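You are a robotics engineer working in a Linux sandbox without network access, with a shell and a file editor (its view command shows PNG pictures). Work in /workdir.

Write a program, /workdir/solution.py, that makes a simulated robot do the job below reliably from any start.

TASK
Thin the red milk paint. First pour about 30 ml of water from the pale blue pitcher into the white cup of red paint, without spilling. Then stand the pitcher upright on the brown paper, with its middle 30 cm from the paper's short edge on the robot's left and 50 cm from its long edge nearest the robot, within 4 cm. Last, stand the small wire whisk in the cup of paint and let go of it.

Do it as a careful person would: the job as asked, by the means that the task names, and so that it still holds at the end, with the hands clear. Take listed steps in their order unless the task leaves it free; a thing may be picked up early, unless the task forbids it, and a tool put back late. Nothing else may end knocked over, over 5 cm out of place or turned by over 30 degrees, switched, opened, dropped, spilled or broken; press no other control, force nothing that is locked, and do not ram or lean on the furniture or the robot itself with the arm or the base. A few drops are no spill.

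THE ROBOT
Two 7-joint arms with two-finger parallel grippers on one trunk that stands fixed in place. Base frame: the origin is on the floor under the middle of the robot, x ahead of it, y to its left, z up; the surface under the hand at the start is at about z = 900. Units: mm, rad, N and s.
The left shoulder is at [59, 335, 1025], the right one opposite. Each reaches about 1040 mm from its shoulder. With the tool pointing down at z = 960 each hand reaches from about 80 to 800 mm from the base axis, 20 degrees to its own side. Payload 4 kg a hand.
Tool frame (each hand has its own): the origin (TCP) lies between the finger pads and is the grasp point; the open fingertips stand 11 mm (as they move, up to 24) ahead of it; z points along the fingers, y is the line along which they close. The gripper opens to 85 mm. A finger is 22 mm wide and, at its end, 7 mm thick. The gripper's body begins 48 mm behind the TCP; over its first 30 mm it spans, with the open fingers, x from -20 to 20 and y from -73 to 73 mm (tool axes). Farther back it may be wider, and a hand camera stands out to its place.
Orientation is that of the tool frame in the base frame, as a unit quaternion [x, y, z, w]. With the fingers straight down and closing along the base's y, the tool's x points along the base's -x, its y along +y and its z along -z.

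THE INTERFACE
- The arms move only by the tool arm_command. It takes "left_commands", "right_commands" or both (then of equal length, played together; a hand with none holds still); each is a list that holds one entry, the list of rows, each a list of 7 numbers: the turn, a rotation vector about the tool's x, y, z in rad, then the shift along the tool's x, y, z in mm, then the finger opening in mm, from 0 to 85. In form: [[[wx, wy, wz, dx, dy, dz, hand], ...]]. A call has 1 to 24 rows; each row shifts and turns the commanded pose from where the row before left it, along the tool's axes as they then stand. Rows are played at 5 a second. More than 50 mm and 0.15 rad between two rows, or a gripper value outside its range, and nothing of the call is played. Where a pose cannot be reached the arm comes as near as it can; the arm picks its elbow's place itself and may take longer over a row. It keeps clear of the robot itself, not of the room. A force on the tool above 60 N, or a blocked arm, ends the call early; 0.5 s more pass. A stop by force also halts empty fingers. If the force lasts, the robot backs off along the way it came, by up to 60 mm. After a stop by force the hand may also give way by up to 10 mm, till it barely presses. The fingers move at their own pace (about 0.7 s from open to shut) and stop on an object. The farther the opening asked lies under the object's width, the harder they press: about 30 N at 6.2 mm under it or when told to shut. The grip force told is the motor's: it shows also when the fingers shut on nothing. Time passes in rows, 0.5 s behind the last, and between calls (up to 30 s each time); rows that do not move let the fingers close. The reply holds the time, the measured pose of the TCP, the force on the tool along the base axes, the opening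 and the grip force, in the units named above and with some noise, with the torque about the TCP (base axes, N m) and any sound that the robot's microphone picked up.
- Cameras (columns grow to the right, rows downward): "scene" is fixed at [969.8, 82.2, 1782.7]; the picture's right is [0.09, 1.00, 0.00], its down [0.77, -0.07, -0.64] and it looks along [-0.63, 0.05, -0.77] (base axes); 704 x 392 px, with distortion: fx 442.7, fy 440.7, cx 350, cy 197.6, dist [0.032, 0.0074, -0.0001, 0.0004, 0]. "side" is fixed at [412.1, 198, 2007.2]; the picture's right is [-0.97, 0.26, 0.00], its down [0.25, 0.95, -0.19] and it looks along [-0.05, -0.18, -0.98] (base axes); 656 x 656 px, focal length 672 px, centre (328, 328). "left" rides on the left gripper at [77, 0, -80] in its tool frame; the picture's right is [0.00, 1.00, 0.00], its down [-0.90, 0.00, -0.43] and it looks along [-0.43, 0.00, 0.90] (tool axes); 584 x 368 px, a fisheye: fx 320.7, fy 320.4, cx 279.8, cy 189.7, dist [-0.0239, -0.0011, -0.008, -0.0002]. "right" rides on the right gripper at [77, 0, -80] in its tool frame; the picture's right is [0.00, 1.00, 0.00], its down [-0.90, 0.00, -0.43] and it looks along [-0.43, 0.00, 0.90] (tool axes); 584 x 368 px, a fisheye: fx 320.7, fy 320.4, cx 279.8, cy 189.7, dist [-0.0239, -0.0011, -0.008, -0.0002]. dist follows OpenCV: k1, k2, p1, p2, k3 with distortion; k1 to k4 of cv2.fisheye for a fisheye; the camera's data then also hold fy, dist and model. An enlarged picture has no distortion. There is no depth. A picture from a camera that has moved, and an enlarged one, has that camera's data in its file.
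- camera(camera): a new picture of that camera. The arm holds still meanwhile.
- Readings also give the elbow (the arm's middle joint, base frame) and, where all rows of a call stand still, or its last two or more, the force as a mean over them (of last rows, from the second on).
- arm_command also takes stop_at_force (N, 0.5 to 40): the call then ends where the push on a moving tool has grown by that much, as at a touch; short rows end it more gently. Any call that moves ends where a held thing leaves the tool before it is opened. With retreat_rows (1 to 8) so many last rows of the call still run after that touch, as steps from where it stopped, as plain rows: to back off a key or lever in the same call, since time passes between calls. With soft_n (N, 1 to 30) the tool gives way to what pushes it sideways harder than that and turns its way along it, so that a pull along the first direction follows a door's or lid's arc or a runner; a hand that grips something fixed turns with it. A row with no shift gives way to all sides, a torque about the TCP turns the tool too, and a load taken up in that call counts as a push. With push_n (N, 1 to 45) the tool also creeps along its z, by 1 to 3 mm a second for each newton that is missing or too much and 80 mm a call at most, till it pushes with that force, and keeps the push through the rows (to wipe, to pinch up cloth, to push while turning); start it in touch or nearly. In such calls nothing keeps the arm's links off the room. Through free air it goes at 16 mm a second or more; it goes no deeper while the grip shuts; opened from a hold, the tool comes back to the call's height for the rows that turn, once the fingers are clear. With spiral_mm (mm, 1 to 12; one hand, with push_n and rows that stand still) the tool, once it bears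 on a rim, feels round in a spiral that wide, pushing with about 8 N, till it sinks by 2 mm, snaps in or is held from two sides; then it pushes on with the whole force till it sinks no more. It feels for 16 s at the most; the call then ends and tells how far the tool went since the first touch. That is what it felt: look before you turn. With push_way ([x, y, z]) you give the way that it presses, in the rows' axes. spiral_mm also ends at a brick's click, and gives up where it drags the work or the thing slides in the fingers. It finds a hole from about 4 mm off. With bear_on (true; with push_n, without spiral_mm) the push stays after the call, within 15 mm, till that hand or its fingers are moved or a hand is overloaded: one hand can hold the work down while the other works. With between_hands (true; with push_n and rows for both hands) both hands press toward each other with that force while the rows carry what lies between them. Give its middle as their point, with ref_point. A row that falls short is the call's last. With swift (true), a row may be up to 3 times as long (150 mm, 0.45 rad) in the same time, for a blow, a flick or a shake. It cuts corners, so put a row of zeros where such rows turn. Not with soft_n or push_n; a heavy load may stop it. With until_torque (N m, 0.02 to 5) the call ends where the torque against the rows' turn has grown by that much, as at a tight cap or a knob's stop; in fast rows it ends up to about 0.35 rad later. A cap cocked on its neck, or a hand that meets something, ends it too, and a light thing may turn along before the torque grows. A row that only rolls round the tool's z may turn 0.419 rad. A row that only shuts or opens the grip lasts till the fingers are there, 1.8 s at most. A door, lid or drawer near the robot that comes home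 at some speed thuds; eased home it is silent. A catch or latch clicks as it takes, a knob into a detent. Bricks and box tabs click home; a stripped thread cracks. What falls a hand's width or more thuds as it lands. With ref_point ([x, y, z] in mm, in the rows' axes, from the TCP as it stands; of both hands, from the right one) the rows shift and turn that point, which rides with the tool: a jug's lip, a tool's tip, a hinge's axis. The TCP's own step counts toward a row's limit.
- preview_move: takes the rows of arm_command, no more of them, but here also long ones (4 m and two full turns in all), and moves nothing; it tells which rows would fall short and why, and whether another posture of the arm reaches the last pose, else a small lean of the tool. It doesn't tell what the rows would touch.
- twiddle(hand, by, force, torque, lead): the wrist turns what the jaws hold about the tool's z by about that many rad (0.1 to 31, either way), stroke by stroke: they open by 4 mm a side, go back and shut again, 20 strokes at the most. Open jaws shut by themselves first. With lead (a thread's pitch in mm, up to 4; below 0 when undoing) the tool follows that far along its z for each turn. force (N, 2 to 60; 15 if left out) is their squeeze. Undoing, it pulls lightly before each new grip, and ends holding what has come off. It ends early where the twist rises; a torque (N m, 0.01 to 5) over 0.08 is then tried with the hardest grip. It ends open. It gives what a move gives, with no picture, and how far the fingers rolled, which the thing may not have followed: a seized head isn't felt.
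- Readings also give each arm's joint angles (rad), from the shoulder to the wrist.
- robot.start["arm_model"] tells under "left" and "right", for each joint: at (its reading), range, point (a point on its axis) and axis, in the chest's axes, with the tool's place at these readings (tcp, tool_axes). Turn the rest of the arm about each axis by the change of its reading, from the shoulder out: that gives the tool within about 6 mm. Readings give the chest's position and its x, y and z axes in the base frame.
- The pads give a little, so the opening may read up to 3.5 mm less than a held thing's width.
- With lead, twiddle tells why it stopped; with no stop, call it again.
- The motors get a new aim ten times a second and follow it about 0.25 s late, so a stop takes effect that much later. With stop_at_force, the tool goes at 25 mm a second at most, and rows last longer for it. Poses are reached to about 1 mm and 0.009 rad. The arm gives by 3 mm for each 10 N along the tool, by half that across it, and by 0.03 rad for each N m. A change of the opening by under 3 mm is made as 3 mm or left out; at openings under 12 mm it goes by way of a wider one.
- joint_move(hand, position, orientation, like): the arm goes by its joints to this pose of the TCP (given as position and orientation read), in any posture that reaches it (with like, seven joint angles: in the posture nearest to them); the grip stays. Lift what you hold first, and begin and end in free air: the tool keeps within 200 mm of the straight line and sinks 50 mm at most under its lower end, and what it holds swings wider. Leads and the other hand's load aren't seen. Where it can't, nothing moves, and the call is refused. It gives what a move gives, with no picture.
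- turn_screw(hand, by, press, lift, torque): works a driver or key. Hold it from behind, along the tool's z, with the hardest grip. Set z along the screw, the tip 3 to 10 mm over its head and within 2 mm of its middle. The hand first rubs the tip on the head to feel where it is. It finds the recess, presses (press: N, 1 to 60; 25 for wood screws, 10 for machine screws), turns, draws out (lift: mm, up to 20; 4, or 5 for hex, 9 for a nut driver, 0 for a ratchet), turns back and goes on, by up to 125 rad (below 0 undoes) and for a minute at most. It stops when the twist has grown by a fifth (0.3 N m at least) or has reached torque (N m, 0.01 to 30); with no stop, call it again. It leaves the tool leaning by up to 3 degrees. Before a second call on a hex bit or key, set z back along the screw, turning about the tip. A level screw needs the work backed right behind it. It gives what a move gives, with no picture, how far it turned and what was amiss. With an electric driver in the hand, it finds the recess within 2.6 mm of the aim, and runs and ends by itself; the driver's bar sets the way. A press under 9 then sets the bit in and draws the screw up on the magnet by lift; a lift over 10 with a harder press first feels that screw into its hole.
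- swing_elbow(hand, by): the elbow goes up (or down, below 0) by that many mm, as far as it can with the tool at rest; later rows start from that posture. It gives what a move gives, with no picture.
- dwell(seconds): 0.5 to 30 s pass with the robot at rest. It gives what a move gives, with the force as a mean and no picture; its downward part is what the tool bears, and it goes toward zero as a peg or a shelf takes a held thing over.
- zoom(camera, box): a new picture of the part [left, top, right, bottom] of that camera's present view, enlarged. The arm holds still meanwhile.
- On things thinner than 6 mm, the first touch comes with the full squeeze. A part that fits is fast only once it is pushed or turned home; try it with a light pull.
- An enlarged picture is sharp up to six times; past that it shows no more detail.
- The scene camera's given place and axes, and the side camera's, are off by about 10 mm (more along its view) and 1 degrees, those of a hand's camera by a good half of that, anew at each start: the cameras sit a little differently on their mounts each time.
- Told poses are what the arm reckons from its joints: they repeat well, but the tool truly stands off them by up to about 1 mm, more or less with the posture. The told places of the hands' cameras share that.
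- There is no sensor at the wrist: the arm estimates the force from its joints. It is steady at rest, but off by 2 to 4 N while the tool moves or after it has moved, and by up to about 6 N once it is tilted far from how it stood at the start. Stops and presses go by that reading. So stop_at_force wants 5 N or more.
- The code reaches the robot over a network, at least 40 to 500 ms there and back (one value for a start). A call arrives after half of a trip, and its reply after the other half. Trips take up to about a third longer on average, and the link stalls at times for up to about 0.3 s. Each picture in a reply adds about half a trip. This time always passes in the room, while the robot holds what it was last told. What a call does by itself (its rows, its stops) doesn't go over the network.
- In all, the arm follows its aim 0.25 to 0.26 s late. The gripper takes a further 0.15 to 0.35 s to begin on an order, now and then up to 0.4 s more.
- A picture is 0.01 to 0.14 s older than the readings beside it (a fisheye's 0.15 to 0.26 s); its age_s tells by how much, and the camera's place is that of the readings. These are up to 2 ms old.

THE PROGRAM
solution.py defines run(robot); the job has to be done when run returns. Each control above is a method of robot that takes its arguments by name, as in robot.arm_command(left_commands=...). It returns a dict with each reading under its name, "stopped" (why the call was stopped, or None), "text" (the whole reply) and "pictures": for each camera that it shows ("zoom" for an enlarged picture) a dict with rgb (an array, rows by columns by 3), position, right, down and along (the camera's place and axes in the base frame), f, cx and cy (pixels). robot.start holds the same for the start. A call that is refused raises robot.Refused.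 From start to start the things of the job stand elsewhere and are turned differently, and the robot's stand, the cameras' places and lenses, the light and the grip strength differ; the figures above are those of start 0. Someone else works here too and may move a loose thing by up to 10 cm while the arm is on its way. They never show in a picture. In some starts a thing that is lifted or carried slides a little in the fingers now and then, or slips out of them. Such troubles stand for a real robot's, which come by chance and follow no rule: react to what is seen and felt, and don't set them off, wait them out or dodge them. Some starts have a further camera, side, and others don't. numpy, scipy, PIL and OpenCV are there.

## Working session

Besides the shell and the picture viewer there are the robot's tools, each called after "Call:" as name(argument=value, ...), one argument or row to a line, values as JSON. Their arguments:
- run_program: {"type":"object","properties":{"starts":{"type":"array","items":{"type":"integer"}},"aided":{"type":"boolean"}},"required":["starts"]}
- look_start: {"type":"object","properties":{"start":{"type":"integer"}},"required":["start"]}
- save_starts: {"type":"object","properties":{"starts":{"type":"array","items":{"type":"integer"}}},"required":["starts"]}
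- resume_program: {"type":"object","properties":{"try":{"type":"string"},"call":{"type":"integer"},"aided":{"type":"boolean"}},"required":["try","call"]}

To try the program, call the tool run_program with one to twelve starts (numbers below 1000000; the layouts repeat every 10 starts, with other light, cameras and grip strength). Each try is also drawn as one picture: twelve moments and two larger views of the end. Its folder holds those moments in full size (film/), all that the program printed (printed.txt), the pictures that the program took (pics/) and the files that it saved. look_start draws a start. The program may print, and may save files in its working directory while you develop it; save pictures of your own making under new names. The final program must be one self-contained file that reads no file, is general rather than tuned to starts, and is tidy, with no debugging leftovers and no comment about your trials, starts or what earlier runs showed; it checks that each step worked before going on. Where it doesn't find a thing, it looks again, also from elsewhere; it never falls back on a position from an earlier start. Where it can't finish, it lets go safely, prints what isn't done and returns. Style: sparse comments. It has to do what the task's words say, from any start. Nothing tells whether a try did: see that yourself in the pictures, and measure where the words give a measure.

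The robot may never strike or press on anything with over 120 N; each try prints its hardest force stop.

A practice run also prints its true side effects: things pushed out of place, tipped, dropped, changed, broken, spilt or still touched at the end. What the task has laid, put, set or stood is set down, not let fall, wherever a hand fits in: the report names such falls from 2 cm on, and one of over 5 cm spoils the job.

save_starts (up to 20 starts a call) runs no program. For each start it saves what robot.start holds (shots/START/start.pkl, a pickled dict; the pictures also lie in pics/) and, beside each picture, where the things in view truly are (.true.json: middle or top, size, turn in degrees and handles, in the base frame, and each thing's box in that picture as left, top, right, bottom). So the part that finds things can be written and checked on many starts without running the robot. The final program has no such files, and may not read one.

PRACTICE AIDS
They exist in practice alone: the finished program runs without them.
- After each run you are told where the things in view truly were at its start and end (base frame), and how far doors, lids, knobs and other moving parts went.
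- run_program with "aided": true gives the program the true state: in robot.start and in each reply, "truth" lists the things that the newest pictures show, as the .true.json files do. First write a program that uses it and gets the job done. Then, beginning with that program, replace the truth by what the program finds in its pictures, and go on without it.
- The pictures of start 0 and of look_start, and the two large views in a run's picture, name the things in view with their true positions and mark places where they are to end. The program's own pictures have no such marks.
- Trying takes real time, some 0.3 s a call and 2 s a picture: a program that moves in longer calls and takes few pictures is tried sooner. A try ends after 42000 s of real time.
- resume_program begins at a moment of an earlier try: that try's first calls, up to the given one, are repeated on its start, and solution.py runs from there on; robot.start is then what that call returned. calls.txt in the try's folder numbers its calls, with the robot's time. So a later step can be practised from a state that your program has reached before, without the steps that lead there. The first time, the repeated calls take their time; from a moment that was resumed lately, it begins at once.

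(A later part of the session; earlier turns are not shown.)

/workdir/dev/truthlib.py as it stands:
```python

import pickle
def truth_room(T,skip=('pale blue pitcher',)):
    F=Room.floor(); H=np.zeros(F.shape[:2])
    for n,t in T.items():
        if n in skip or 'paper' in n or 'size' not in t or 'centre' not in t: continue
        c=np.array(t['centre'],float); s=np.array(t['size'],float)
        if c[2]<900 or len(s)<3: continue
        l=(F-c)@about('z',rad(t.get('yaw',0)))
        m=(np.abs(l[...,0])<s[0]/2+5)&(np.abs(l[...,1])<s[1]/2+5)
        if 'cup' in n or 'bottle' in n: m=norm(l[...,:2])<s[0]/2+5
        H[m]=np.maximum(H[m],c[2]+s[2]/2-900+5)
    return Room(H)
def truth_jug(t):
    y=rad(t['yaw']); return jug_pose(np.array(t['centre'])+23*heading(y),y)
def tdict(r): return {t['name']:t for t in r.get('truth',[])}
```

```bash
cd /workdir; cat src/b_view.py src/c1_calib.py src/c2_colour.py
```

```text
# ---------------------------------------------------------------- pictures

class View:
    """A picture with its camera; a hand camera's pose is corrected by its mount error."""

    def __init__(self, picture, camera, mount_error=np.zeros(6), tool=None, opening=0.0):
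        self.rgb = np.ascontiguousarray(picture["rgb"]).astype(np.float32)
        self.camera, self.mount_error, self.tool, self.opening = camera, mount_error, tool, opening
        self.told = pose(picture["position"], np.array([picture[k] for k in ("right", "down", "along")], float).T)
        self.focal = np.array([picture["f"], picture.get("fy", picture["f"])], float)
        self.centre = np.array([picture["cx"], picture["cy"]], float) - 0.5
        self.model, self.dist = picture.get("model"), picture.get("dist")
        self.size = np.array(self.rgb.shape[1::-1])
        self.cache = {}

    def pose(self, error=None):
        error = self.mount_error if error is None else error
        if self.tool is None:
            return self.told
        axes = axes_of(self.tool)
        return pose(place_of(self.told) + axes @ error[:3], rotation(axes @ error[3:]) @ axes_of(self.told))

    @property
    def eye(self):
        return place_of(self.pose())

    def project(self, points):
        T = self.pose()
        local = (points - place_of(T)) @ axes_of(T)
        xy, z = local[..., :2], local[..., 2:]
        if self.model == "fisheye":
            angle = np.minimum(np.arctan2(norm(xy)[..., None], z), 1.35)
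            xy = unit(xy) * angle * np.polyval(np.r_[self.dist[::-1], 1], angle ** 2)
        else:
            xy = xy / np.maximum(z, 1e-3)
            if self.model == "radial":
                k1, k2, _, _, k3 = self.dist
                xy = xy * np.polyval([k3, k2, k1, 1], np.minimum(norm(xy)[..., None] ** 2, 2))
        return xy * self.focal + self.centre

    def rays(self, pixels):
        xy = (np.asarray(pixels, float) - self.centre) / self.focal
        seen = norm(xy)[..., None]
        r = seen
        if self.model:
            terms = np.r_[self.dist[::-1], 1] if self.model == "fisheye" else [self.dist[4], self.dist[1], self.dist[0], 1]
            for _ in range(8):
                r = seen / np.polyval(terms, np.minimum(r ** 2, 2))
        angle = r if self.model == "fisheye" else np.arctan(r)
        return np.concatenate([unit(xy) * np.sin(angle), np.cos(angle)], -1) @ axes_of(self.pose()).T

    def on_plane(self, pixels, height):
        rays = self.rays(pixels)
        return self.eye + rays * (height - self.eye[2]) / np.minimum(rays[..., 2:], -1e-3)

    def sample(self, image, pixels, outside=0.0):
        flat = np.clip(pixels, -99, 9999).reshape(-1, 2).astype(np.float32)
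        padded = np.resize(flat, (-(-len(flat) // 1024), 1024, 2))
        values = cv2.remap(image, padded, None, cv2.INTER_LINEAR, borderValue=(outside,) * 3)
        return values.reshape((-1,) + image.shape[2:])[:len(flat)].reshape(pixels.shape[:-1] + image.shape[2:])

    @property
    def free(self):
        """1 where the picture is not taken up by the hand's own fingers."""
        if "free" not in self.cache:
            mask = np.ones(self.rgb.shape[:2], np.float32)
            mask[[0, -1]], mask[:, [0, -1]] = 0, 0
            half = self.opening / 2
            boxes = [(15, half - 4, half + 15, -25, 28), (22, half - 6, half + 38, -60, -15), (24, -5, half, -60, -36)]
            for x, y0, y1, z0, z1 in boxes if self.tool is not None else []:
                for side in (1, -1):
                    grid = np.meshgrid([-x, 0, x], side * np.linspace(y0, y1, 3), np.linspace(z0, z1, 3))
                    corners = self.project(carry(self.tool, np.stack(grid, -1).reshape(-1, 3)))
                    cv2.fillConvexPoly(mask, cv2.convexHull(np.clip(corners, -4000, 4000).astype(np.int32)), 0)
            self.cache["free"] = mask
        return self.cache["free"]

    def usable(self, pixels):
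        return self.sample(self.free, pixels) > 0.99

    def box_round(self, points, margin=0.0):
        pixels = self.project(points)
        return np.r_[np.maximum(pixels.min(0) - margin, 0), np.minimum(pixels.max(0) + margin, self.size)]


def camera_poses(eye, target, rolls):
    """Tool poses that put the hand's camera at eye, looking at target."""
    along = unit(target - eye)
    right = unit(np.cross(along, [-1.0, 0, 0.3]))
    R = np.stack([right, np.cross(along, right), along], -1)
    return pose(eye, R[..., None, :, :] @ about("z", np.asarray(rolls, float))).reshape(-1, 4, 4) @ inv(CAMERA)



def table_grid(step, height=TABLE):
    x, y = np.meshgrid(np.arange(110, 930, step), np.arange(-560, 740, step), indexing="ij")
    return np.stack([x, y, 0 * x + height], -1).astype(float)


def from_above(view, image, grid):
    """The image laid out on the grid, and where that is well seen."""
    pixels = view.project(grid)
    rays = grid - view.eye
    return view.sample(image, pixels), view.usable(pixels) & (norm(rays[..., :2]) < -1.3 * rays[..., 2])


def summit(scores):
    """The place of the highest score, between the cells."""
    i, j = np.unravel_index(scores.argmax(), scores.shape)
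    if not (0 < i < len(scores) - 1 and 0 < j < scores.shape[1] - 1):
        return None
    lines = scores[i - 1:i + 2, j], scores[i, j - 1:j + 2]
    return np.array([i, j]) + [(a - c) / (2 * (a - 2 * b + c) - 1e-9) for a, b, c in lines]


def shared_marks(views, reach):
    """Marks on the table that two views show: the two views' numbers and the two places."""
    step, half = 2.0, 8
    grid = table_grid(step)
    maps, marks = [], []
    for view in views:
        image, seen = from_above(view, np.log(view.rgb[..., 1] + 12), grid)
        maps.append((cv2.GaussianBlur(image, (0, 0), 0.8), ndimage.minimum_filter(seen, 2 * half + 5, mode="constant")))
    for a, (image, seen) in enumerate(maps):
        corners = cv2.goodFeaturesToTrack(image, 200, 0.004, 7, mask=seen.astype(np.uint8), blockSize=7)
        for j, i in np.reshape([] if corners is None else corners, (-1, 2)).astype(int):
            patch, r = image[i - half:i + half + 1, j - half:j + half + 1], half + reach
            for b, (second, also_seen) in enumerate(maps):
                window = second[max(i - r, 0):i + r + 1, max(j - r, 0):j + r + 1]
                if b == a or not also_seen[i, j] or window.size < (2 * r + 1) ** 2:
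                    continue
                scores = cv2.matchTemplate(window, patch, cv2.TM_CCOEFF_NORMED)
                peak = summit(scores)
                if peak is not None and scores.max() > 0.88 and (scores > scores.max() - 0.04).sum() < 16:
                    marks.append([a, b, *grid[i, j], *(grid[i, j] + step * np.r_[peak - reach, 0])])
    marks = np.reshape(marks, (-1, 8))
    return marks[:, :2].astype(int), marks[:, 2:].reshape(-1, 2, 3)


def calibrate(views, mount_error):
    """Finds how the hand cameras sit on their mounts, so that all views agree about the table."""
    spread = np.tile([6, 6, 8, 0.012, 0.012, 0.012], 2)
    for reach, tolerance in ((14, 3.0), (4, 0.7)):
        pairs, places = shared_marks(views, reach)
        now = np.array([view.pose() for view in views])[pairs]
        rays = np.einsum("npji,npj->npi", axes_of(now), places - place_of(now))
        along = unit((place_of(now[:, 0]) - place_of(now[:, 1]))[:, :2])

        def misfit(x):
            errors = dict(zip(HANDS, (x * spread).reshape(2, 6)))
            T = np.array([view.pose(errors[view.camera]) for view in views])[pairs]
            d = np.einsum("npij,npj->npi", axes_of(T), rays)
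            hits = place_of(T) + d * (TABLE - place_of(T)[..., 2:]) / d[..., 2:]
            apart = (hits[:, 0] - hits[:, 1])[:, :2]
            across = apart[:, 0] * along[:, 1] - apart[:, 1] * along[:, 0]
            return np.r_[across / tolerance, (apart * along).sum(1) / tolerance, x]

        x = np.concatenate([mount_error[hand] for hand in HANDS]) / spread
        fit = optimize.least_squares(misfit, x, loss="cauchy")
        for hand, error in zip(HANDS, (fit.x * spread).reshape(2, 6)):
            mount_error[hand][:] = error
    return len(pairs), np.median(np.abs(fit.fun)) * tolerance


# ---------------------------------------------------------------- colours

def ramp(value, zero, one):
    return np.clip((value - zero) / (one - zero), 0, 1)


def tints(view):
    """Red over green, green over blue and brightness, as logarithms counted from the brown paper's."""
    if "tints" not in view.cache:
        r, g, b = np.moveaxis(np.log(cv2.GaussianBlur(view.rgb, (0, 0), 0.7) + 5), -1, 0)
        image = np.dstack([r - g, g - b, g])
        pixels = view.project(table_grid(16.0)[6:-4, 4:-26].reshape(-1, 3))
        samples = view.sample(image, pixels[view.usable(pixels)])
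        if len(samples) < 10:
            samples = image[::16, ::16].reshape(-1, 3)
        warmth = samples[:, 0] + samples[:, 1]
        samples = samples[warmth >= np.percentile(warmth, 20)]
        alike = norm(samples[:, None, :2] - samples[:, :2]) < 0.05
        view.cache["tints"] = np.moveaxis(image - np.median(samples[alike[alike.sum(1).argmax()]], 0), -1, 0)
    return view.cache["tints"]


def colour(view, name):
    """How much each pixel has of the named colour, from 0 to 1."""
    if name not in view.cache:
        u, v, light = tints(view)
        recipes = {
            "pale": lambda: ramp(u + v, -0.05, -0.3) * ramp(light, -1.3, -0.7),
            "blue": lambda: ramp(u, -0.04, -0.17) * ramp(v, 0.0, -0.08) * ramp(u - v, 0.16, 0.08) * ramp(light, -1.3, -0.7),
            "red": lambda: ramp(u - v, 0.15, 0.6),
            "cup": lambda: np.maximum(ramp(v, -0.03, -0.17) * ramp(light, -0.9, -0.4), colour(view, "red")),
            "paper": lambda: ramp(np.hypot(u, 0.8 * v), 0.12, 0.07) * ramp(light, -1.1, -0.8),
            "wood": lambda: ramp(u + v, 0.05, 0.15) * ramp(u - v, 0.25, 0.15) * ramp(v, 0.7, 0.6) * ramp(light, 0.0, -0.15),
        }
        view.cache[name] = recipes[name]().astype(np.float32)
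    return view.cache[name]


def layer(views, name, grid):
    """The colour at each grid point, as the mean of the views that show the point."""
    total, count = 0.0, 0.0
    for view in views:
        pixels = view.project(grid)
        seen = view.usable(pixels)
        total, count = total + seen * view.sample(colour(view, name), pixels), count + seen
    return (total / np.maximum(count, 1)).astype(np.float32), count > 0


# ---------------------------------------------------------------- shapes, as lists of convex parts

def ring(radius, height):
    return radius * heading(np.arange(48) * np.pi / 24) + height * UP


def lathe(rings):
    return [np.r_[a, b] for a, b in zip(rings, rings[1:])]


def tube(points, width, thickness):
    """Rings along a curve in the xz plane."""
    across = np.cross(unit(np.gradient(points, axis=0)), [0, 1, 0])
    c, s, _ = heading(np.arange(12) * np.pi / 6).T[..., None]
    return [p + c * a * thickness / 2 + s * [0, width / 2, 0] for p, a in zip(points, across)]


def spouted(points, reach, rise):
    share = np.exp(-(np.arctan2(points[:, 1], points[:, 0]) / 0.42) ** 2)[:, None]
    return points + share * [reach, 0, rise]


# The pitcher's frame: origin under the body's axis, x toward the spout.
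JUG_RINGS = [spouted(ring(radius, height), reach, rise) for height, radius, reach, rise in [
    (0, 42, 0, 0), (15, 53, 0, 0), (30, 62, 0, 0), (50, 67, 0, 0), (60, 67, 0, 0), (75, 63, 0, 0), (90, 57, 0, 0),
    (105, 50, 0, 0), (115, 48, 1, 0), (128, 49, 5, 2), (141, 54, 14, 7)]]
JUG_LIP = np.array([68, 0, 148.0])
JUG_HANDLE = np.array([[-62, 0, 46], [-92, 0, 55], [-105, 0, 78], [-107, 0, 105], [-102, 0, 130], [-91, 0, 142], [-52, 0, 130.0]])
JUG_BODY = lathe(JUG_RINGS)
JUG = JUG_BODY + lathe(tube(JUG_HANDLE, 16, 12))
CUP_RIM = 75.0
CUP = lathe([ring(44, 0), ring(53, 69), ring(56, 71), ring(56, CUP_RIM)])
# The whisk's frame: origin in the middle of the handle, x toward the wires.
WHISK_HANDLE = lathe(tube(np.array([[-42, 0, 0], [42, 0, 0.0]]), 11, 11))


def silhouette(view, T, shape):
    mask = np.zeros(view.rgb.shape[:2], np.uint8)
    for part in shape:
        corners = np.clip(view.project(carry(T, part)), -2000, 2000)
        cv2.fillConvexPoly(mask, cv2.convexHull(np.round(corners * 16).astype(np.int32)), 1, shift=4)
    return mask


def outline(view, T, shape):
    """Points of the shape on its outline in the view, and the outward directions in the picture."""
    hulls, points, normals = [], [], []
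    for part in shape:
        pixels = view.project(carry(T, part))
        order = cv2.convexHull(pixels.astype(np.float32), returnPoints=False).ravel()
        for a, b in zip(order, np.roll(order, -1)):
            side = pixels[b] - pixels[a]
            t = (np.arange(min(int(norm(side) / 3) + 1, 30)) + 0.5) / min(int(norm(side) / 3) + 1, 30)
            points.append(part[a] + np.outer(t, part[b] - part[a]))
            normals.append(np.tile(unit([side[1], -side[0]]), (len(t), 1)))
    points, normals = np.concatenate(points), np.concatenate(normals)
    pixels = view.project(carry(T, points))
    mask = silhouette(view, T, shape).astype(np.float32)
    outer = (view.sample(mask, pixels + 1.8 * normals) < 0.1) & (view.sample(mask, pixels + 5 * normals) < 0.1)
    return points[outer], normals[outer]


def edges_near(view, name, pixels, normals, reach):
    """How far out along each normal the colour ends, and how clearly."""
    steps = np.linspace(-1.5, 1.5, 37) * reach
    lines = pixels[:, None] + steps[:, None] * normals[:, None]
    profile = view.sample(colour(view, name), lines)
    fall = -ndimage.gaussian_filter1d(profile, 2.5, axis=1, order=1)[:, 6:-6] * 6.3
    fall *= np.exp(-0.3 * (steps[6:-6] / reach) ** 2)
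    weights = np.maximum(fall - 0.7 * fall.max(1, keepdims=True), 1e-9)
    weights *= np.abs(np.arange(25) - fall.argmax(1)[:, None]) < 4
    return weights @ steps[6:-6] / weights.sum(1), fall.max(1) * view.usable(lines).all(1)


def fit_shape(views, name, shape, T, freedom, reaches=(14, 8, 4, 3)):
    """Moves the shape till its outline lies on the colour's edges; freedom is the likely error of the pose, in its
    own axes. Also gives the share of the visible outline that found an edge."""
    freedom, x = np.array(freedom, float), np.zeros(6)

    def moved(x):
        return T @ pose(x[:3] * freedom[:3], rotation(x[3:] * freedom[3:]))

    for reach in reaches:
        found, shown = [], 0
        for view in views:
            points, normals = outline(view, moved(x), shape)
            pixels = view.project(carry(moved(x), points))
            scale = view.focal[0] / norm(place_of(T) - view.eye)
            out, clear = edges_near(view, name, pixels, normals, max(reach * scale, 3))
            good, shown = clear > 0.25, shown + view.usable(pixels).sum()
            found.append((view, points[good], normals[good], (pixels * normals).sum(1)[good] + out[good], max(scale, 0.8)))

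        def misfit(x):
            return np.concatenate([((view.project(carry(moved(x), points)) * normals).sum(1) - at) / scale / (reach / 3)
                                   for view, points, normals, at, scale in found] + [x])

        fit = optimize.least_squares(misfit, x, loss="cauchy")
        x = fit.x
    return moved(x), (np.abs(fit.fun[:-6]) < 2.2).sum() / max(shown, 60)
```

```bash
cd /workdir; cat src/c3_find.py src/d_plan.py; cat dev/off.py dev/t13.py
```

```text
# ---------------------------------------------------------------- finding things

def disc(inner, outer, step):
    reach = np.arange(-(outer // step), outer // step + 1) * step
    distance = np.hypot(*np.meshgrid(reach, reach))
    kernel = ((distance >= inner) & (distance <= outer)).astype(np.float32)
    return kernel / kernel.sum()


def best_spot(score, grid, near):
    if near is not None:
        score = score * (norm(grid[..., :2] - near[:2]) < 190)
    i = np.unravel_index(score.argmax(), score.shape)
    return np.r_[grid[i][:2], TABLE], score[i]


def find_jug(views, near=None):
    step = 5.0
    grid = table_grid(step)
    score = sum(cv2.filter2D(layer(views, "blue", grid + height * UP)[0], -1, disc(0, radius, step))
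                for height, radius in ((20, 52), (60, 64), (120, 48))) / 3
    spot, score = best_spot(score, grid, near)
    if score < 0.45:
        return None
    T, _ = fit_shape(views, "blue", JUG_BODY, pose(spot), [20, 20, 0, 0, 0, 0], (25, 10))
    turned = T @ pose(R=about("z", rad(np.arange(0, 360, 8.0))))
    gains = [(2 * colour(view, "blue") - 0.8) * view.free for view in views]
    covered = [sum(gain[silhouette(view, J, JUG[-8:]) > body].sum() for view, gain, body in zip(views, gains, bodies))
               for bodies in [[silhouette(view, T, JUG_BODY[:-2]) for view in views]] for J in turned]
    T, share = fit_shape(views, "blue", JUG, turned[np.argmax(covered)], [20, 20, 0, 0, 0, 0.3], (10, 6, 4, 3))
    return T, share


def find_cup(views, near=None):
    step = 4.0
    grid = table_grid(step)
    paint = cv2.filter2D(layer(views, "red", grid + 44 * UP)[0], -1, disc(0, 40, step))
    rim = cv2.filter2D(layer(views, "pale", grid + 72 * UP)[0], -1, disc(48, 56, step))
    spot, score = best_spot(np.minimum(paint, 0.7) * rim, grid, near)
    if score < 0.15:
        return None
    T, share = fit_shape(views, "cup", CUP, pose(spot), [20, 20, 0, 0, 0, 0])
    return T, share, score


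def find_whisk(views, near=None):
    """The whisk lying on the table: a thin red bar with pale wires at one end."""
    step = 2.0
    grid = table_grid(step, TABLE + 8)
    (red, seen), (pale, _) = layer(views, "red", grid), layer(views, "pale", grid)
    i, j = np.nonzero((red > 0.5) & (norm(grid[..., :2] - near[:2]) < 190 if near is not None else True))
    if not len(i):
        return None
    yaws = rad(np.arange(0, 360, 4.0))

    def probe(image, xs, ys):
        offsets = np.einsum("yab,pb->pya", about("z", yaws), [[x, y, 0] for x in xs for y in ys]) / step
        padded = np.pad(image, 60)
        return np.mean([padded[i[:, None] + 60 + o[:, 0], j[:, None] + 60 + o[:, 1]] for o in np.round(offsets).astype(int)], 0)

    length = np.linspace(-36, 36, 7)
    flanks = probe(red, length, [-10, 10])
    score = probe(red, length, [0]) - flanks - probe(red, [-50, 52, 60], [0]) + np.minimum(probe(pale, [52, 60, 68, 76], [-2, 2]), 0.4)
    k, y = np.unravel_index(score.argmax(), score.shape)
    if score[k, y] < 0.6:
        return None
    T = pose(grid[i[k], j[k]], about("z", yaws[y]) @ about("y", -rad(4.5)))
    T, share = fit_shape(views, "red", WHISK_HANDLE, T, [6, 6, 0, 0, 0, 0.1], (5, 3, 3))
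    return T, share, score[k, y]


def fit_line(along, across):
    """Slope and offset of the line that most of the points lie on."""
    slopes = np.linspace(-0.3, 0.3, 61)
    offsets = across - np.outer(slopes, along)
    votes = np.exp(-0.5 * ((offsets[:, :, None] - offsets[:, None]) / 6) ** 2).sum(2)
    s, k = np.unravel_index(votes.argmax(), votes.shape)
    close = np.abs(offsets[s] - offsets[s, k]) < 12
    return np.polyfit(along[close], across[close], 1), close.sum()


def find_paper(views):
    """The paper's left and near edges, as y over x and x over y."""
    step = 4.0
    grid = table_grid(step) - [30, 0, 0]
    paper, seen = layer(views, "paper", grid)
    labels, count = ndimage.label(ndimage.binary_opening(paper > 0.5, iterations=2))
    sheet = labels == 1 + np.bincount(labels.ravel(), minlength=2)[1:].argmax()
    rows, columns = np.flatnonzero(sheet.sum(1) > 40), np.flatnonzero(sheet.sum(0) > 40)
    last, first = sheet.shape[1] - 1 - sheet[rows, ::-1].argmax(1), sheet[:, columns].argmax(0)
    left = grid[rows, last][seen[rows, np.minimum(last + 3, sheet.shape[1] - 1)]]
    near = grid[first, columns][seen[np.maximum(first - 3, 0), columns]]
    return fit_line(left[:, 0], left[:, 1] + step / 2), fit_line(near[:, 1], near[:, 0] - step / 2),paper,left,near


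# ---------------------------------------------------------------- planning

JUG_BALLS = np.array([[0, 0, 68, 66], [0, 0, 110, 50], [45, 0, 131, 15], [61, 0, 143, 7]]
                     + [[*(33 * heading(a) + 25 * UP), 26] for a in np.arange(8) * np.pi / 4]
                     + [[*(42 * heading(a) + 48 * UP), 26] for a in np.arange(8) * np.pi / 4]
                     + [[*(46 * heading(a) + 136 * UP), 10] for a in np.arange(10) * np.pi / 5]
                     + [[*p, 11] for p in JUG_HANDLE])
CARRY_HEIGHT = 40.0
SAFE_TILT = rad(30)
MOST_TILT = rad(95)


def jug_pose(xy, yaw, height=0.0):
    return pose([xy[0], xy[1], TABLE + height], about("z", yaw))


def jug_grip(side, lean):
    """The tool in the pitcher's frame: one finger in the neck, the other behind the handle."""
    down = np.array([[0, side, 0], [side, 0, 0], [0, 0, -1.0]]).T
    return pose([-80, 0, 117], about("y", rad(15)) @ down @ about("y", lean))


def pouring(cup, yaw, tilt):
    """The pitcher's pose at a tilt, with its lip over the cup and its belly clear of the rim."""
    yaw, tilt = np.broadcast_arrays(yaw, tilt)
    back = np.interp(np.degrees(tilt), [0, 30, 50, 60], [100, 55, 20, 12])
    high = np.interp(np.degrees(tilt), [0, 30, 45, 60, 75], [200, 175, 150, 122, 105])
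    R = about("z", yaw) @ about("y", tilt)
    return pose(np.r_[cup[:2], TABLE] - heading(yaw) * back[..., None] + high[..., None] * UP - R @ JUG_LIP, R)


def jug_angles(J):
    return np.arctan2(-J[..., 0, 1], J[..., 1, 1]), np.arctan2(-J[..., 2, 0], J[..., 2, 2])


def jug_route(A, B, swing, bow, steps=12):
    """Pitcher poses from A to B, turning by swing about the upright and bowing sideways; it never rolls."""
    t = (np.arange(1, steps + 1) / steps)[:, None]
    (yaw, tilt_a), (_, tilt_b) = jug_angles(A), jug_angles(B)
    tilt = np.maximum(tilt_a * np.minimum(1, 3 - 3 * t), tilt_b * np.minimum(1, 3 * t))
    R = about("z", yaw + swing * t) @ about("y", tilt)
    middle = np.array([0, 0, 55.0])
    a, b = place_of(A) + axes_of(A) @ middle, place_of(B) + axes_of(B) @ middle
    aside = np.cross(UP, unit(b - a)) * np.asarray(bow)[..., None]
    return pose(a + (b - a) * t[..., None] + aside * np.sin(np.pi * t)[..., None] - R @ middle, R)


class Room:
    """Distances to whatever stands on the table, from a map of heights."""
    CELL = 10.0
    LOW = np.array([60.0, -620.0, TABLE])
    SHAPE = (92, 136, 30)

    def __init__(self, heights):
        self.heights, self.balls, self.radii = heights, np.array([[0, 0, -9e3]]), np.zeros(1)
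        solid = np.arange(self.SHAPE[2]) * self.CELL <= heights[..., None]
        self.field = ndimage.distance_transform_edt(~solid).astype(np.float32) * self.CELL

    def beside(self, balls, radii):
        """The same room with these balls in it."""
        room = copy.copy(self)
        room.balls = np.concatenate([self.balls, balls.reshape(-1, 3)])
        room.radii = np.r_[self.radii, np.broadcast_to(radii, balls.shape[:-1]).ravel()]
        return room

    @classmethod
    def floor(cls):
        return cls.LOW + np.stack(np.meshgrid(*map(np.arange, cls.SHAPE[:2]), 0, indexing="ij"), -1)[:, :, 0] * cls.CELL

    def changed(self, xy, radius, height):
        return Room(np.where(norm(self.floor()[..., :2] - xy[:2]) < radius, height, self.heights))

    def gap(self, points, radii):
        at = (points - self.LOW) / self.CELL
        inside = np.clip(at, 0, np.array(self.SHAPE) - 1)
        distance = ndimage.map_coordinates(self.field, np.moveaxis(inside, -1, 0), order=1)
        standing = (np.hypot(distance, norm(at - inside) * self.CELL) - radii).min(-1)
        return np.minimum(standing, gap_between(points, radii, self.balls, self.radii))


def ease_of(arm, q, room, fingers=True, opening=85.0):
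    """How well a posture keeps off joint limits, full stretch and obstacles: below 0 is unfit, 1 is ample."""
    balls = arm.balls(q, opening)
    keep = np.ones(len(BALL_RADII), bool)
    keep[:3], keep[FINGERS] = False, fingers
    return np.min([(arm.slack(q) - 0.08) / 0.25, (np.abs(q[:, 3]) - 0.3) / 0.4, (arm.own_gap(balls) - 25) / 50,
                   (room.gap(balls[:, keep], BALL_RADII[keep]) - 12) / 40, np.ones(len(q))], 0)


def track(arm, q, path, room, fingers=True, opening=85.0):
    """Follows tool paths (steps x ways) as the arm would; gives the postures and each way's least ease."""
    postures, ease = np.tile(q, (len(path), 1, 1)), np.ones(len(q))
    q = q.copy()
    for step, goals in enumerate(path):
        live = np.flatnonzero(ease > 0)
        if len(live):
            new, reached = arm.solve(goals[live], q[live], 4)
            reached &= np.abs(new - q[live]).max(1) < 0.9
            ease[live] = np.minimum(ease[live], np.where(reached, ease_of(arm, new, room, fingers, opening), -1))
            q[live] = new
        postures[step] = q
    return postures, ease


def combinations(*lists):
    return [grid.ravel() for grid in np.meshgrid(*lists, indexing="ij")]


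def best(score, count):
    order = np.argsort(-score)[:count]
    return order[score[order] > -9]
import pickle,sys,time,glob
for f in sorted(glob.glob('/workdir/src/[a-d]*.py')): exec(compile(open(f).read(),f,'exec'))
def load(n):
    V,T,S=pickle.load(open(f'/workdir/runs/013_start{n}/survey.pkl','rb'))
    err={h:np.zeros(6) for h in HANDS}
    return [View(p,h,err[h],t,o) for h,p,t,o in V],T,S,err
def mont(ims,cols,name='m.png',s=1):
    ims=[np.clip(i,0,255).astype(np.uint8) for i in ims]; ims=[np.dstack([i]*3) if i.ndim==2 else i for i in ims]
    H=max(i.shape[0] for i in ims); W=max(i.shape[1] for i in ims); ims=[np.pad(i,((0,H-i.shape[0]),(0,W-i.shape[1]),(0,0))) for i in ims]
    while len(ims)%cols: ims.append(ims[0]*0)
    im=np.vstack([np.hstack(ims[i:i+cols]) for i in range(0,len(ims),cols)])[...,::-1]
    cv2.imwrite('/workdir/dev/'+name,cv2.resize(im,None,fx=s,fy=s,interpolation=cv2.INTER_AREA))
def cal(n):
    V,T,S,err=load(n); E=pickle.load(open('/workdir/dev/errs.pkl','rb'))[n]
    for h in HANDS: err[h][:]=E[h]
    return V,T,S
exec(open('/workdir/dev/truthlib.py').read())
exec(open('/workdir/dev/off.py').read())
ims=[]
for n in range(20,30):
    V,T,S=cal(n); t=time.time(); out='%d'%n
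    r=find_jug(V); t1=time.time(); Jt=truth_jug(T['pale blue pitcher']); d=inv(Jt)@r[0]; out+=' jug %s %.1f sh %.2f %.1fs'%(np.round(d[:2,3],1),np.degrees(rotvec(axes_of(d))[2]),r[1],t1-t)
    r=find_cup(V); out+=' cup %s sh %.2f %.2f'%(np.round(place_of(r[0])[:2]-T['paint cup']['centre'][:2],1),r[1],r[2]); t2=time.time()
    r=find_whisk(V); out+=' whisk %s %.1f sh %.2f %.2f %.1fs'%(np.round(place_of(r[0])[:2]-T['mini whisk']['centre'][:2],1),np.degrees(jug_angles(r[0])[0]),r[1],r[2],time.time()-t2)
    (l,nl),(m,nm),paper,L,N=find_paper(V); o=np.array(T['mini whisk']['centre'][:2])-[316,-49]; out+=' left %.0f %.3f near %.0f %.3f'%(np.polyval(l,648+o[0])-o[1],l[0],np.polyval(m,75+o[1])-o[0],m[0])
    print(out); im=np.dstack([paper*200]*3)
    for p in np.r_[L,N]: im[int((p[0]-80)/4),int((p[1]+560)/4)]=(255,0,0)
    ims.append(im[::-1,::-1])
mont(ims,5)
```

```bash
cd /workdir; for f in e8 e9lib e13 e15 e16 truthlib; do echo "### $f"; cat dev/$f.py; done
```

```text
### e8
import pickle
def go_look(body,hand,eye,target,rolls):
    arm=body.arms[hand]; q0=body.joints(hand)
    q,_=arm.postures(camera_poses(np.array(eye,float),np.array(target,float),rolls),q0,24)
    line=q0+np.multiply.outer(np.linspace(0,1,9)[1:],q-q0)
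    balls=arm.balls(line.reshape(-1,7))
    gap=np.minimum(np.minimum(arm.own_gap(balls),gap_between(balls,BALL_RADII,body.balls(other(hand)),BALL_RADII)-20),(balls[:,5:,2]-BALL_RADII[5:]).min(1)-1090).reshape(8,-1).min(0)
    cost=norm(q-q0)-2*np.minimum(arm.slack(q),.4)
    for i in np.argsort(np.where(gap>0,cost,99))[:4]:
        if gap[i]>0 and body.jump(hand,q[i]): print(hand,eye,np.round(q[i],2),body.now['time']); return True
        print('refused',gap[i])
    return False
def run(robot):
    b=Body(robot); V=[]
    def keep(h,pic): V.append((h,pic,b.tool(h),b.opening(h)))
    for h in HANDS: keep(h,robot.start['pictures'][h])
    for h,eye,tg,roll in (('right',(400,-400,1310),(400,-200,900),-110),('left',(420,450,1310),(480,270,900),110),('left',(400,230,1360),(520,230,900),180),('left',(400,70,1300),(480,260,900),-110),('left',(300,400,1350),(450,400,900),180),
                          ('right',(370,-200,1360),(400,-160,900),180),('right',(400,-40,1300),(380,-170,900),110)):
        if go_look(b,h,eye,tg,rad(roll+np.array([-15,0,15.]))): keep(h,b.call('camera',camera=h)['pictures'][h])
    T={t['name']:t for t in b.call('camera',camera='side' if 'side' in robot.start['pictures'] else 'scene')['truth']}
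    T={**{t['name']:t for t in robot.start['truth']},**T}
    pickle.dump((V,T,{k:v for k,v in robot.start.items()}),open('survey.pkl','wb'))
### e9lib

def travel(body,hand,q,cost,room,busy=None):
    arm=body.arms[hand]; q0=body.joints(hand)
    line=q0+np.multiply.outer(np.linspace(0,1,13)[1:],q-q0)
    balls=arm.balls(line.reshape(-1,7))
    gap=np.min([arm.own_gap(balls),gap_between(balls,BALL_RADII,body.balls(other(hand)),BALL_RADII)-20,room.gap(balls[:,3:],BALL_RADII[3:])-25],0).reshape(12,-1).min(0)
    for i in best(np.where(gap>0,-.2*norm(q-q0)-cost,-99),6):
        if body.jump(hand,q[i]): return i
        print('refused')
### e13

def reach_plan(b,hand,paths,room,cost=0):
    # paths: steps x ways, from the high pose to the work pose
    arm=b.arms[hand]; q,i=arm.postures(paths[-1],b.joints(hand),12)
    qs,e=track(arm,q,paths[::-1][1:,i],room,False)
    return qs[-1],i,e
def high_of(arm,T,back,up=80):
    pre=T@pose([0,0,-back]); return pre,shifted(pre,up*UP+50*unit((arm.shoulder-place_of(pre))*[1,1,0]))
def whisk_in_cup(cup,az,roll,slope=rad(41)):
    R=about('z',az+np.pi)@about('y',slope+0*az)@about('x',roll)
    head=np.r_[cup[:2],TABLE+22]-24*heading(az)
    return pose(head-R@np.array([68.,0,0]),R)
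def pick_whisk(b,T,room,cup,azs,H):
    hand='left'; arm=b.arms[hand]; w=T['mini whisk']; y=rad(w['yaw'])
    W=pose([*w['centre'][:2],TABLE+11],about('z',y)@about('y',-rad(4.5)))
    grips=np.array([pose([-55,0,15],about('y',-rad(WLEAN))@np.array([[s,0,0],[0,-s,0],[0,0,-1.]]).T) for s in(1,-1)])
    G=W@grips; pre,high=high_of(arm,G,130)
    q,i=arm.postures(G,b.joints(hand),12)
    qh,e0=track(arm,q,np.concatenate([blend(G,pre,3),blend(pre,high,2)])[:,i],Room(room.heights*(room.heights>40)),False,30)
    k=best(np.where(e0>0,e0,-99),12); j,az,roll=combinations(k,azs,rad([-75.,-50,0,50,75]))
    over=shifted(whisk_in_cup(cup,az,roll),110*UP)@grips[i[j]]; up=shifted(G,120*UP)[i[j]]
    path=np.concatenate([up[None],blend(up,over,10),blend(over,shifted(over,-110*UP),3)])
    _,e1=track(arm,q[j],path,Room(room.heights*(room.heights>90)).beside(np.r_[carry(H,HAND_BALLS[:,:3]+50*HAND_SPREAD),carry(H,np.array([[0,0,-230.],[0,0,-300]]))],np.r_[HAND_BALLS[:,3],47,47]),False,10); e=np.minimum(e0[j],e1)
    k=best(np.where(e>0,e,-99),10); k=k[travel(b,hand,qh[-1][j[k]],-e[k],room)]; g=grips[i[j[k]]]
    print('whisk az',np.degrees(az[k]),np.degrees(roll[k]),e[k])
    b.set_fingers(hand,30); print(b.follow(hand,[pre[i[j[k]]]])); v=b.look(hand); b.zoom(hand,v.box_round(carry(W,np.array([[-90,0,0],[90,0,0.]])),30))
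    print(b.follow(hand,[W@g@pose([0,0,-20])],step=20),b.follow(hand,[W@g],step=5),b.force(hand)); b.look(hand)
    b.set_fingers(hand,0); print('shut',b.opening(hand),b.force(hand)); b.look(hand)
    print(b.follow(hand,[up[k]],step=15),b.opening(hand),tdict(b.call('camera',camera=hand))['mini whisk'],np.round(place_of(b.tool(hand)@inv(g))))
    return g,az[k],roll[k]
def hold_pose(cup,az,kind,pitch,depth=0):
    d=-heading(az); z=d*np.cos(pitch)-UP*np.sin(pitch); y=np.cross(d,UP); R=np.array([np.cross(y,z),y,z]).T
    if kind=='press':
        contact=np.r_[cup[:2],TABLE+75]-24*d
        return pose(contact+R@np.array([11,0,-2.]),R)
    R=rotation(-d*rad(TAPER))@R
    return pose(np.r_[cup[:2],TABLE+72+depth]-53*y,R)
def cupstate(b,tag,cam='right',box=None):
    r=b.call('zoom',camera=cam,box=box) if box else b.call('camera',camera=cam); c=tdict(r).get('paint cup',{}); w=tdict(r).get('mini whisk',{}); p=tdict(r).get('pale blue pitcher',{})
    print(tag,b.now['time'],'cup',c.get('centre'),c.get('tilt'),c.get('yaw'),'F',b.force('right'),b.opening('right'),'jug',p.get('tilt'),'whisk',w.get('centre'),w.get('tilt'))
    LOG.append((tag,b.now['time'],r['pictures'],b.tool('right'),b.tool('left'),tdict(r))); return r
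def hold(b,cup,az,kind,pitch,room,force):
    hand='right'; arm=b.arms[hand]; H=hold_pose(cup,az,kind,pitch)
    over=shifted(H,35*UP); high=shifted(H,170*UP+60*heading(az))
    q,i,e=reach_plan(b,hand,np.concatenate([high[None],blend(high,H,5)])[:,None],room.changed(cup,70,0))
    k=best(np.where(e>0,e,-99),10); travel(b,hand,q[k],-e[k],room)
    if kind!='press': b.set_fingers(hand,26)
    print(b.follow(hand,[over],step=25)); cupstate(b,'over')
    if kind=='press':
        b.follow(hand,[shifted(H,3*UP)],step=8); b.wait(.5); f0=b.force(hand)[2]
        for k in range(12):
            b.shift(hand,-1.5*UP,2); print('  ',k,np.round(place_of(b.tool(hand))-place_of(H),1),b.force(hand))
            if b.force(hand)[2]-f0>force: break
        H=shifted(H,(3-1.5*(k+1))*UP)
    else:
        print(b.follow(hand,[H],step=8)); b.set_fingers(hand,0); cupstate(b,'shut')
        if force: b.shift(hand,-force*UP,1)
    cupstate(b,'held'); return H
def watch(b,tag,n):
    out=[]
    for i in range(n):
        r=b.call('arm_command',right_commands=[[[0,0,0,0,0,0,b.asked['right']]]]); c=tdict(b.call('camera',camera='right')).get('paint cup',{})
        out.append('%.1f:%d,%d,%d/%d/%d'%(r['time'],*c['centre'],c['tilt'],c['yaw']))
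        if c['tilt']>8: print(tag,*out); raise SystemExit
    print(tag,b.opening('right'),*out)
def unhold(b,H,kind,az):
    hand='right'; watch(b,'before',1)
    if kind=='press':
        b.shift(hand,(place_of(b.tool(hand))[2]-place_of(H)[2]+PRESS_UP)*UP,1.); watch(b,'eased',6)
    else:
        o0=b.opening(hand)
        for o in RELEASE: b.set_fingers(hand,o0+o); watch(b,'open +%d'%o,5)
    b.follow(hand,[shifted(H,40*UP)],step=4); watch(b,'lifted',3)
    b.follow(hand,[shifted(H,60*UP+70*heading(az))],step=15); cupstate(b,'away')
PRESS_UP=3
LOG=[]; WLEAN=0; TAPER=6; RELEASE=[14,20]
### e15

import time
def wall_points(cup,az):
    z=np.arange(14,66,.2); a=az[:,None]+rad(np.linspace(-4,4,7))
    return np.r_[cup[:2],TABLE]+heading(a)[:,:,None]*(43+z*.11)[:,None]+z[:,None]*UP,z
def edges(v,cup,az):
    P,z=wall_points(cup,az); px=v.project(P); rgb=v.sample(v.rgb,px).mean(1)+4
    f=ndimage.gaussian_filter1d(np.log(rgb[...,1]/rgb[...,0]),3,axis=1,order=1)
    return z[f.argmax(1)],f.max(1)
def pour_test(b,T,room,cup,V):
    hand='left'; arm=b.arms[hand]; J=truth_jug(T['pale blue pitcher']); full=room.changed(place_of(J),115,160); room=truth_room(T)
    g=jug_grip(-1,rad(-25)); yaw=rad(160); G=J@g; pre,high=high_of(arm,G,80); up=shifted(J,CARRY_HEIGHT*UP)
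    q,_=arm.postures(G[None],b.joints(hand),24); qh,e0=track(arm,q,np.concatenate([blend(G,pre,2),blend(pre,high,2)])[:,None].repeat(len(q),1),room,False)
    at=lambda t: shifted(pouring(cup,yaw,rad(t)),V['fwd']*heading(yaw)+V['high']*UP+8*heading(yaw-np.pi/2))
    path=np.concatenate([up[None],jug_route(up[None],at(30.)[None],np.array([0.]),np.array([100.]))[:,0],at(np.linspace(30,85,6)[1:])])
    _,e1=track(arm,q,(path@g)[:,None].repeat(len(q),1),room,opening=60); e=np.minimum(e0,e1); k=best(np.where(e>0,e,-99),8); print('ease',e[k])
    travel(b,hand,qh[-1][k],-e[k],full); b.follow(hand,[pre]); b.follow(hand,[G],step=12); f0=b.force(hand); b.set_fingers(hand,72); b.set_fingers(hand,0); print('opening',b.opening(hand))
    b.follow(hand,[up@g],step=8); print('lifted',b.opening(hand),b.wait(1)['left_mean force'],f0)
    cup=np.array(cupstate(b,'cup')['truth'] and tdict(b.now).get('paint cup',{'centre':cup})['centre'],float)
    H=hold(b,cup,rad(V['az']),V['kind'],rad(V['pitch']),room,V['force'])
    v=b.look('right'); az=rad(V['az']+180+np.arange(-45,46,10.)+(0 if V['kind']=='press' else -25)); P,_=wall_points(cup,az); box=[int(x) for x in v.box_round(P.reshape(-1,3),25)]
    def level(tag):
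        r=cupstate(b,tag,box=box); return edges(b.view('right',r['pictures']['zoom']),cup,az)[0]
    print(b.follow(hand,np.concatenate([path[1:13],at(np.linspace(30,45,6)[1:])])@g,step=25,turn=.06,ease=True)); z0=level('base'); print(z0); cupstate(b,'45'); t=45.; wet=False
    while t<(47 if DRY else 85):
        t1=t+(V['step'] if wet else 1.); b.follow(hand,[at(t1)@g],turn=.03,start=at(t)@g); t=t1
        d=level('tilt %.1f'%t)-z0; rise=np.median(d); print('    rise %.2f'%rise,np.round(d,1),b.opening(hand),b.force(hand)); c=tdict(b.now).get('paint cup',{})
        wet|=rise>.25
        if wet: cupstate(b,'wide')
        if rise>3.6 or c.get('tilt',0)>4 or time.time()-T0>4500: break
    b.follow(hand,at(np.linspace(t,t-14,5)[1:])@g,turn=.06,start=at(t)@g); print('    rise',np.median(level('back')-z0))
    if c.get('tilt',0)>4: return
    for s in(1,3): b.wait(s); print('    rise',np.median(level('back')-z0))
    b.follow(hand,at(np.linspace(t-14,30,5)[1:])@g,turn=.06); cupstate(b,'30')
    unhold(b,H,V['kind'],rad(V['az']))
def whisk_test(b,T,room,cup,V):
    g,waz,roll=pick_whisk(b,T,room,cup,rad(np.arange(0,360,20.)),hold_pose(cup,rad(V['az']),V['kind'] or 'press',rad(V['pitch'])))
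    if V['kind']: H=hold(b,cup,rad(V['az']),V['kind'],rad(V['pitch']),room,V['force'])
    else: H=hold_pose(cup,rad(250),'press',rad(10)); H=shifted(H,60*UP+130*heading(rad(250))); q,_=b.arms['right'].postures(H[None],b.joints('right'),12); travel(b,'right',q,-ease_of(b.arms['right'],q,room),room)
    cup=np.array(cupstate(b,'cup')['truth'] and tdict(b.now)['paint cup']['centre'],float)
    W=whisk_in_cup(cup,waz,roll)@g; assert not b.follow('left',[shifted(W,110*UP)],step=25); cupstate(b,'over'); b.follow('left',[shifted(W,55*UP)],step=12); cupstate(b,'near'); print(np.round(place_of(shifted(W,55*UP)@inv(g))))
    v=b.view('scene',robot_start['pictures']['scene']); b.zoom('scene',v.box_round(cup[None]+40*UP,70))
    if DRY:
        b.follow('left',[shifted(W,150*UP)])
    else:
        for dz in(35,18,0):
            b.follow('left',[shifted(W,dz*UP)],step=6); cupstate(b,'down %d'%dz); print(b.force('left'))
            if tdict(b.now)['paint cup']['tilt']>6: return
        b.set_fingers('left',25); cupstate(b,'released'); b.follow('left',[W@pose([0,0,-50])],step=12); cupstate(b,'left away'); b.wait(3); cupstate(b,'waited'); b.zoom('scene',v.box_round(cup[None]+40*UP,70))
    if V['kind']: unhold(b,H,V['kind'],rad(V['az']))
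def run(robot):
    global T0,robot_start,RELEASE
    T0=time.time(); robot_start=robot.start
    V=dict(test='pour',kind='press',az=250,pitch=8,force=15,step=1.,fwd=12,high=8,release=[3.5,12]); V.update(VARIANTS[tuple(robot.start['pictures']['scene']['position'])]); print(V); RELEASE=V['release']
    b=Body(robot); T=tdict(robot.start); T.update(tdict(b.call('camera',camera='side' if 'side' in robot.start['pictures'] else 'scene')))
    room=truth_room(T,()); cup=np.array(T['paint cup']['centre'],float)
    try: (pour_test if V['test']=='pour' else whisk_test)(b,T,room,cup,V)
    finally: pickle.dump(LOG,open('log.pkl','wb')); print('real minutes',(time.time()-T0)/60)
### e16

import time
def scene(b,tag,cup):
    v=b.view('scene',robot_start['pictures']['scene']); r=b.call('zoom',camera='scene',box=[int(x) for x in v.box_round(cup[None],90)]); LOG.append(('S'+tag,b.now['time'],r['pictures'],None,None,None))
def whisk_test(b,T,room,cup,V):
    az=rad(V['az'])
    if V['dips']: g,waz,roll=pick_whisk(b,T,room,cup,rad(np.arange(0,141,20.)),hold_pose(cup,az,'press',rad(8)))
    scene(b,'0',cup)
    H=hold(b,cup,az,'press',rad(8),room,V['force'])
    cup=np.array(cupstate(b,'ref')['truth'] and tdict(b.now)['paint cup']['centre'],float)
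    for n in range(V['presses']):
        b.shift('right',(place_of(b.tool('right'))[2]-place_of(H)[2]+4)*UP,V['up']); watch(b,'eased',3); cupstate(b,'eased')
        f0=b.force('right')[2]; b.shift('right',-3*UP,2)
        for k in range(12):
            b.shift('right',-1.5*UP,2)
            if b.force('right')[2]-f0>V['force']: break
        H=shifted(b.tool('right'),-(k+1)*1.2*UP); cupstate(b,'again')
    if V['dips']:
        W=whisk_in_cup(cup,waz,roll)@g; assert not b.follow('left',[shifted(W,110*UP)],step=25); b.follow('left',[shifted(W,55*UP)],step=12); cupstate(b,'near')
        for n in range(V['dips']):
            if n: b.follow('left',[shifted(W,55*UP)],step=8); b.wait(4); cupstate(b,'up')
            for dz in(30,15,3):
                b.follow('left',[shifted(W,dz*UP)],step=V['step']); cupstate(b,'down %d'%dz); print(b.force('left'))
            b.wait(2); cupstate(b,'in')
        b.set_fingers('left',25); cupstate(b,'released'); b.follow('left',[W@pose([0,0,-50])],step=12); cupstate(b,'left away'); b.wait(5); cupstate(b,'waited'); scene(b,'1',cup)
    b.shift('right',(place_of(b.tool('right'))[2]-place_of(H)[2]+4)*UP,V['up']); watch(b,'eased',4); cupstate(b,'eased')
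    b.follow('right',[shifted(H,50*UP+70*heading(az))],step=10); cupstate(b,'away'); b.wait(3); cupstate(b,'end'); scene(b,'2',cup)
def run(robot):
    global T0,robot_start
    T0=time.time(); robot_start=robot.start
    V=dict(az=250,force=17,dips=0,presses=0,step=6,up=1.); V.update(VARIANTS[tuple(robot.start['pictures']['scene']['position'])]); print(V)
    b=Body(robot); T=tdict(robot.start); T.update(tdict(b.call('camera',camera='side' if 'side' in robot.start['pictures'] else 'scene')))
    room=truth_room(T,()); cup=np.array(T['paint cup']['centre'],float)
    try: whisk_test(b,T,room,cup,V)
    finally: pickle.dump(LOG,open('log.pkl','wb')); print('real minutes',(time.time()-T0)/60)
### truthlib

import pickle
def truth_room(T,skip=('pale blue pitcher',)):
    F=Room.floor(); H=np.zeros(F.shape[:2])
    for n,t in T.items():
        if n in skip or 'paper' in n or 'size' not in t or 'centre' not in t: continue
        c=np.array(t['centre'],float); s=np.array(t['size'],float)
        if c[2]<900 or len(s)<3: continue
        l=(F-c)@about('z',rad(t.get('yaw',0)))
        m=(np.abs(l[...,0])<s[0]/2+5)&(np.abs(l[...,1])<s[1]/2+5)
        if 'cup' in n or 'bottle' in n: m=norm(l[...,:2])<s[0]/2+5
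        H[m]=np.maximum(H[m],c[2]+s[2]/2-900+5)
    return Room(H)
def truth_jug(t):
    y=rad(t['yaw']); return jug_pose(np.array(t['centre'])+23*heading(y),y)
def tdict(r): return {t['name']:t for t in r.get('truth',[])}
```

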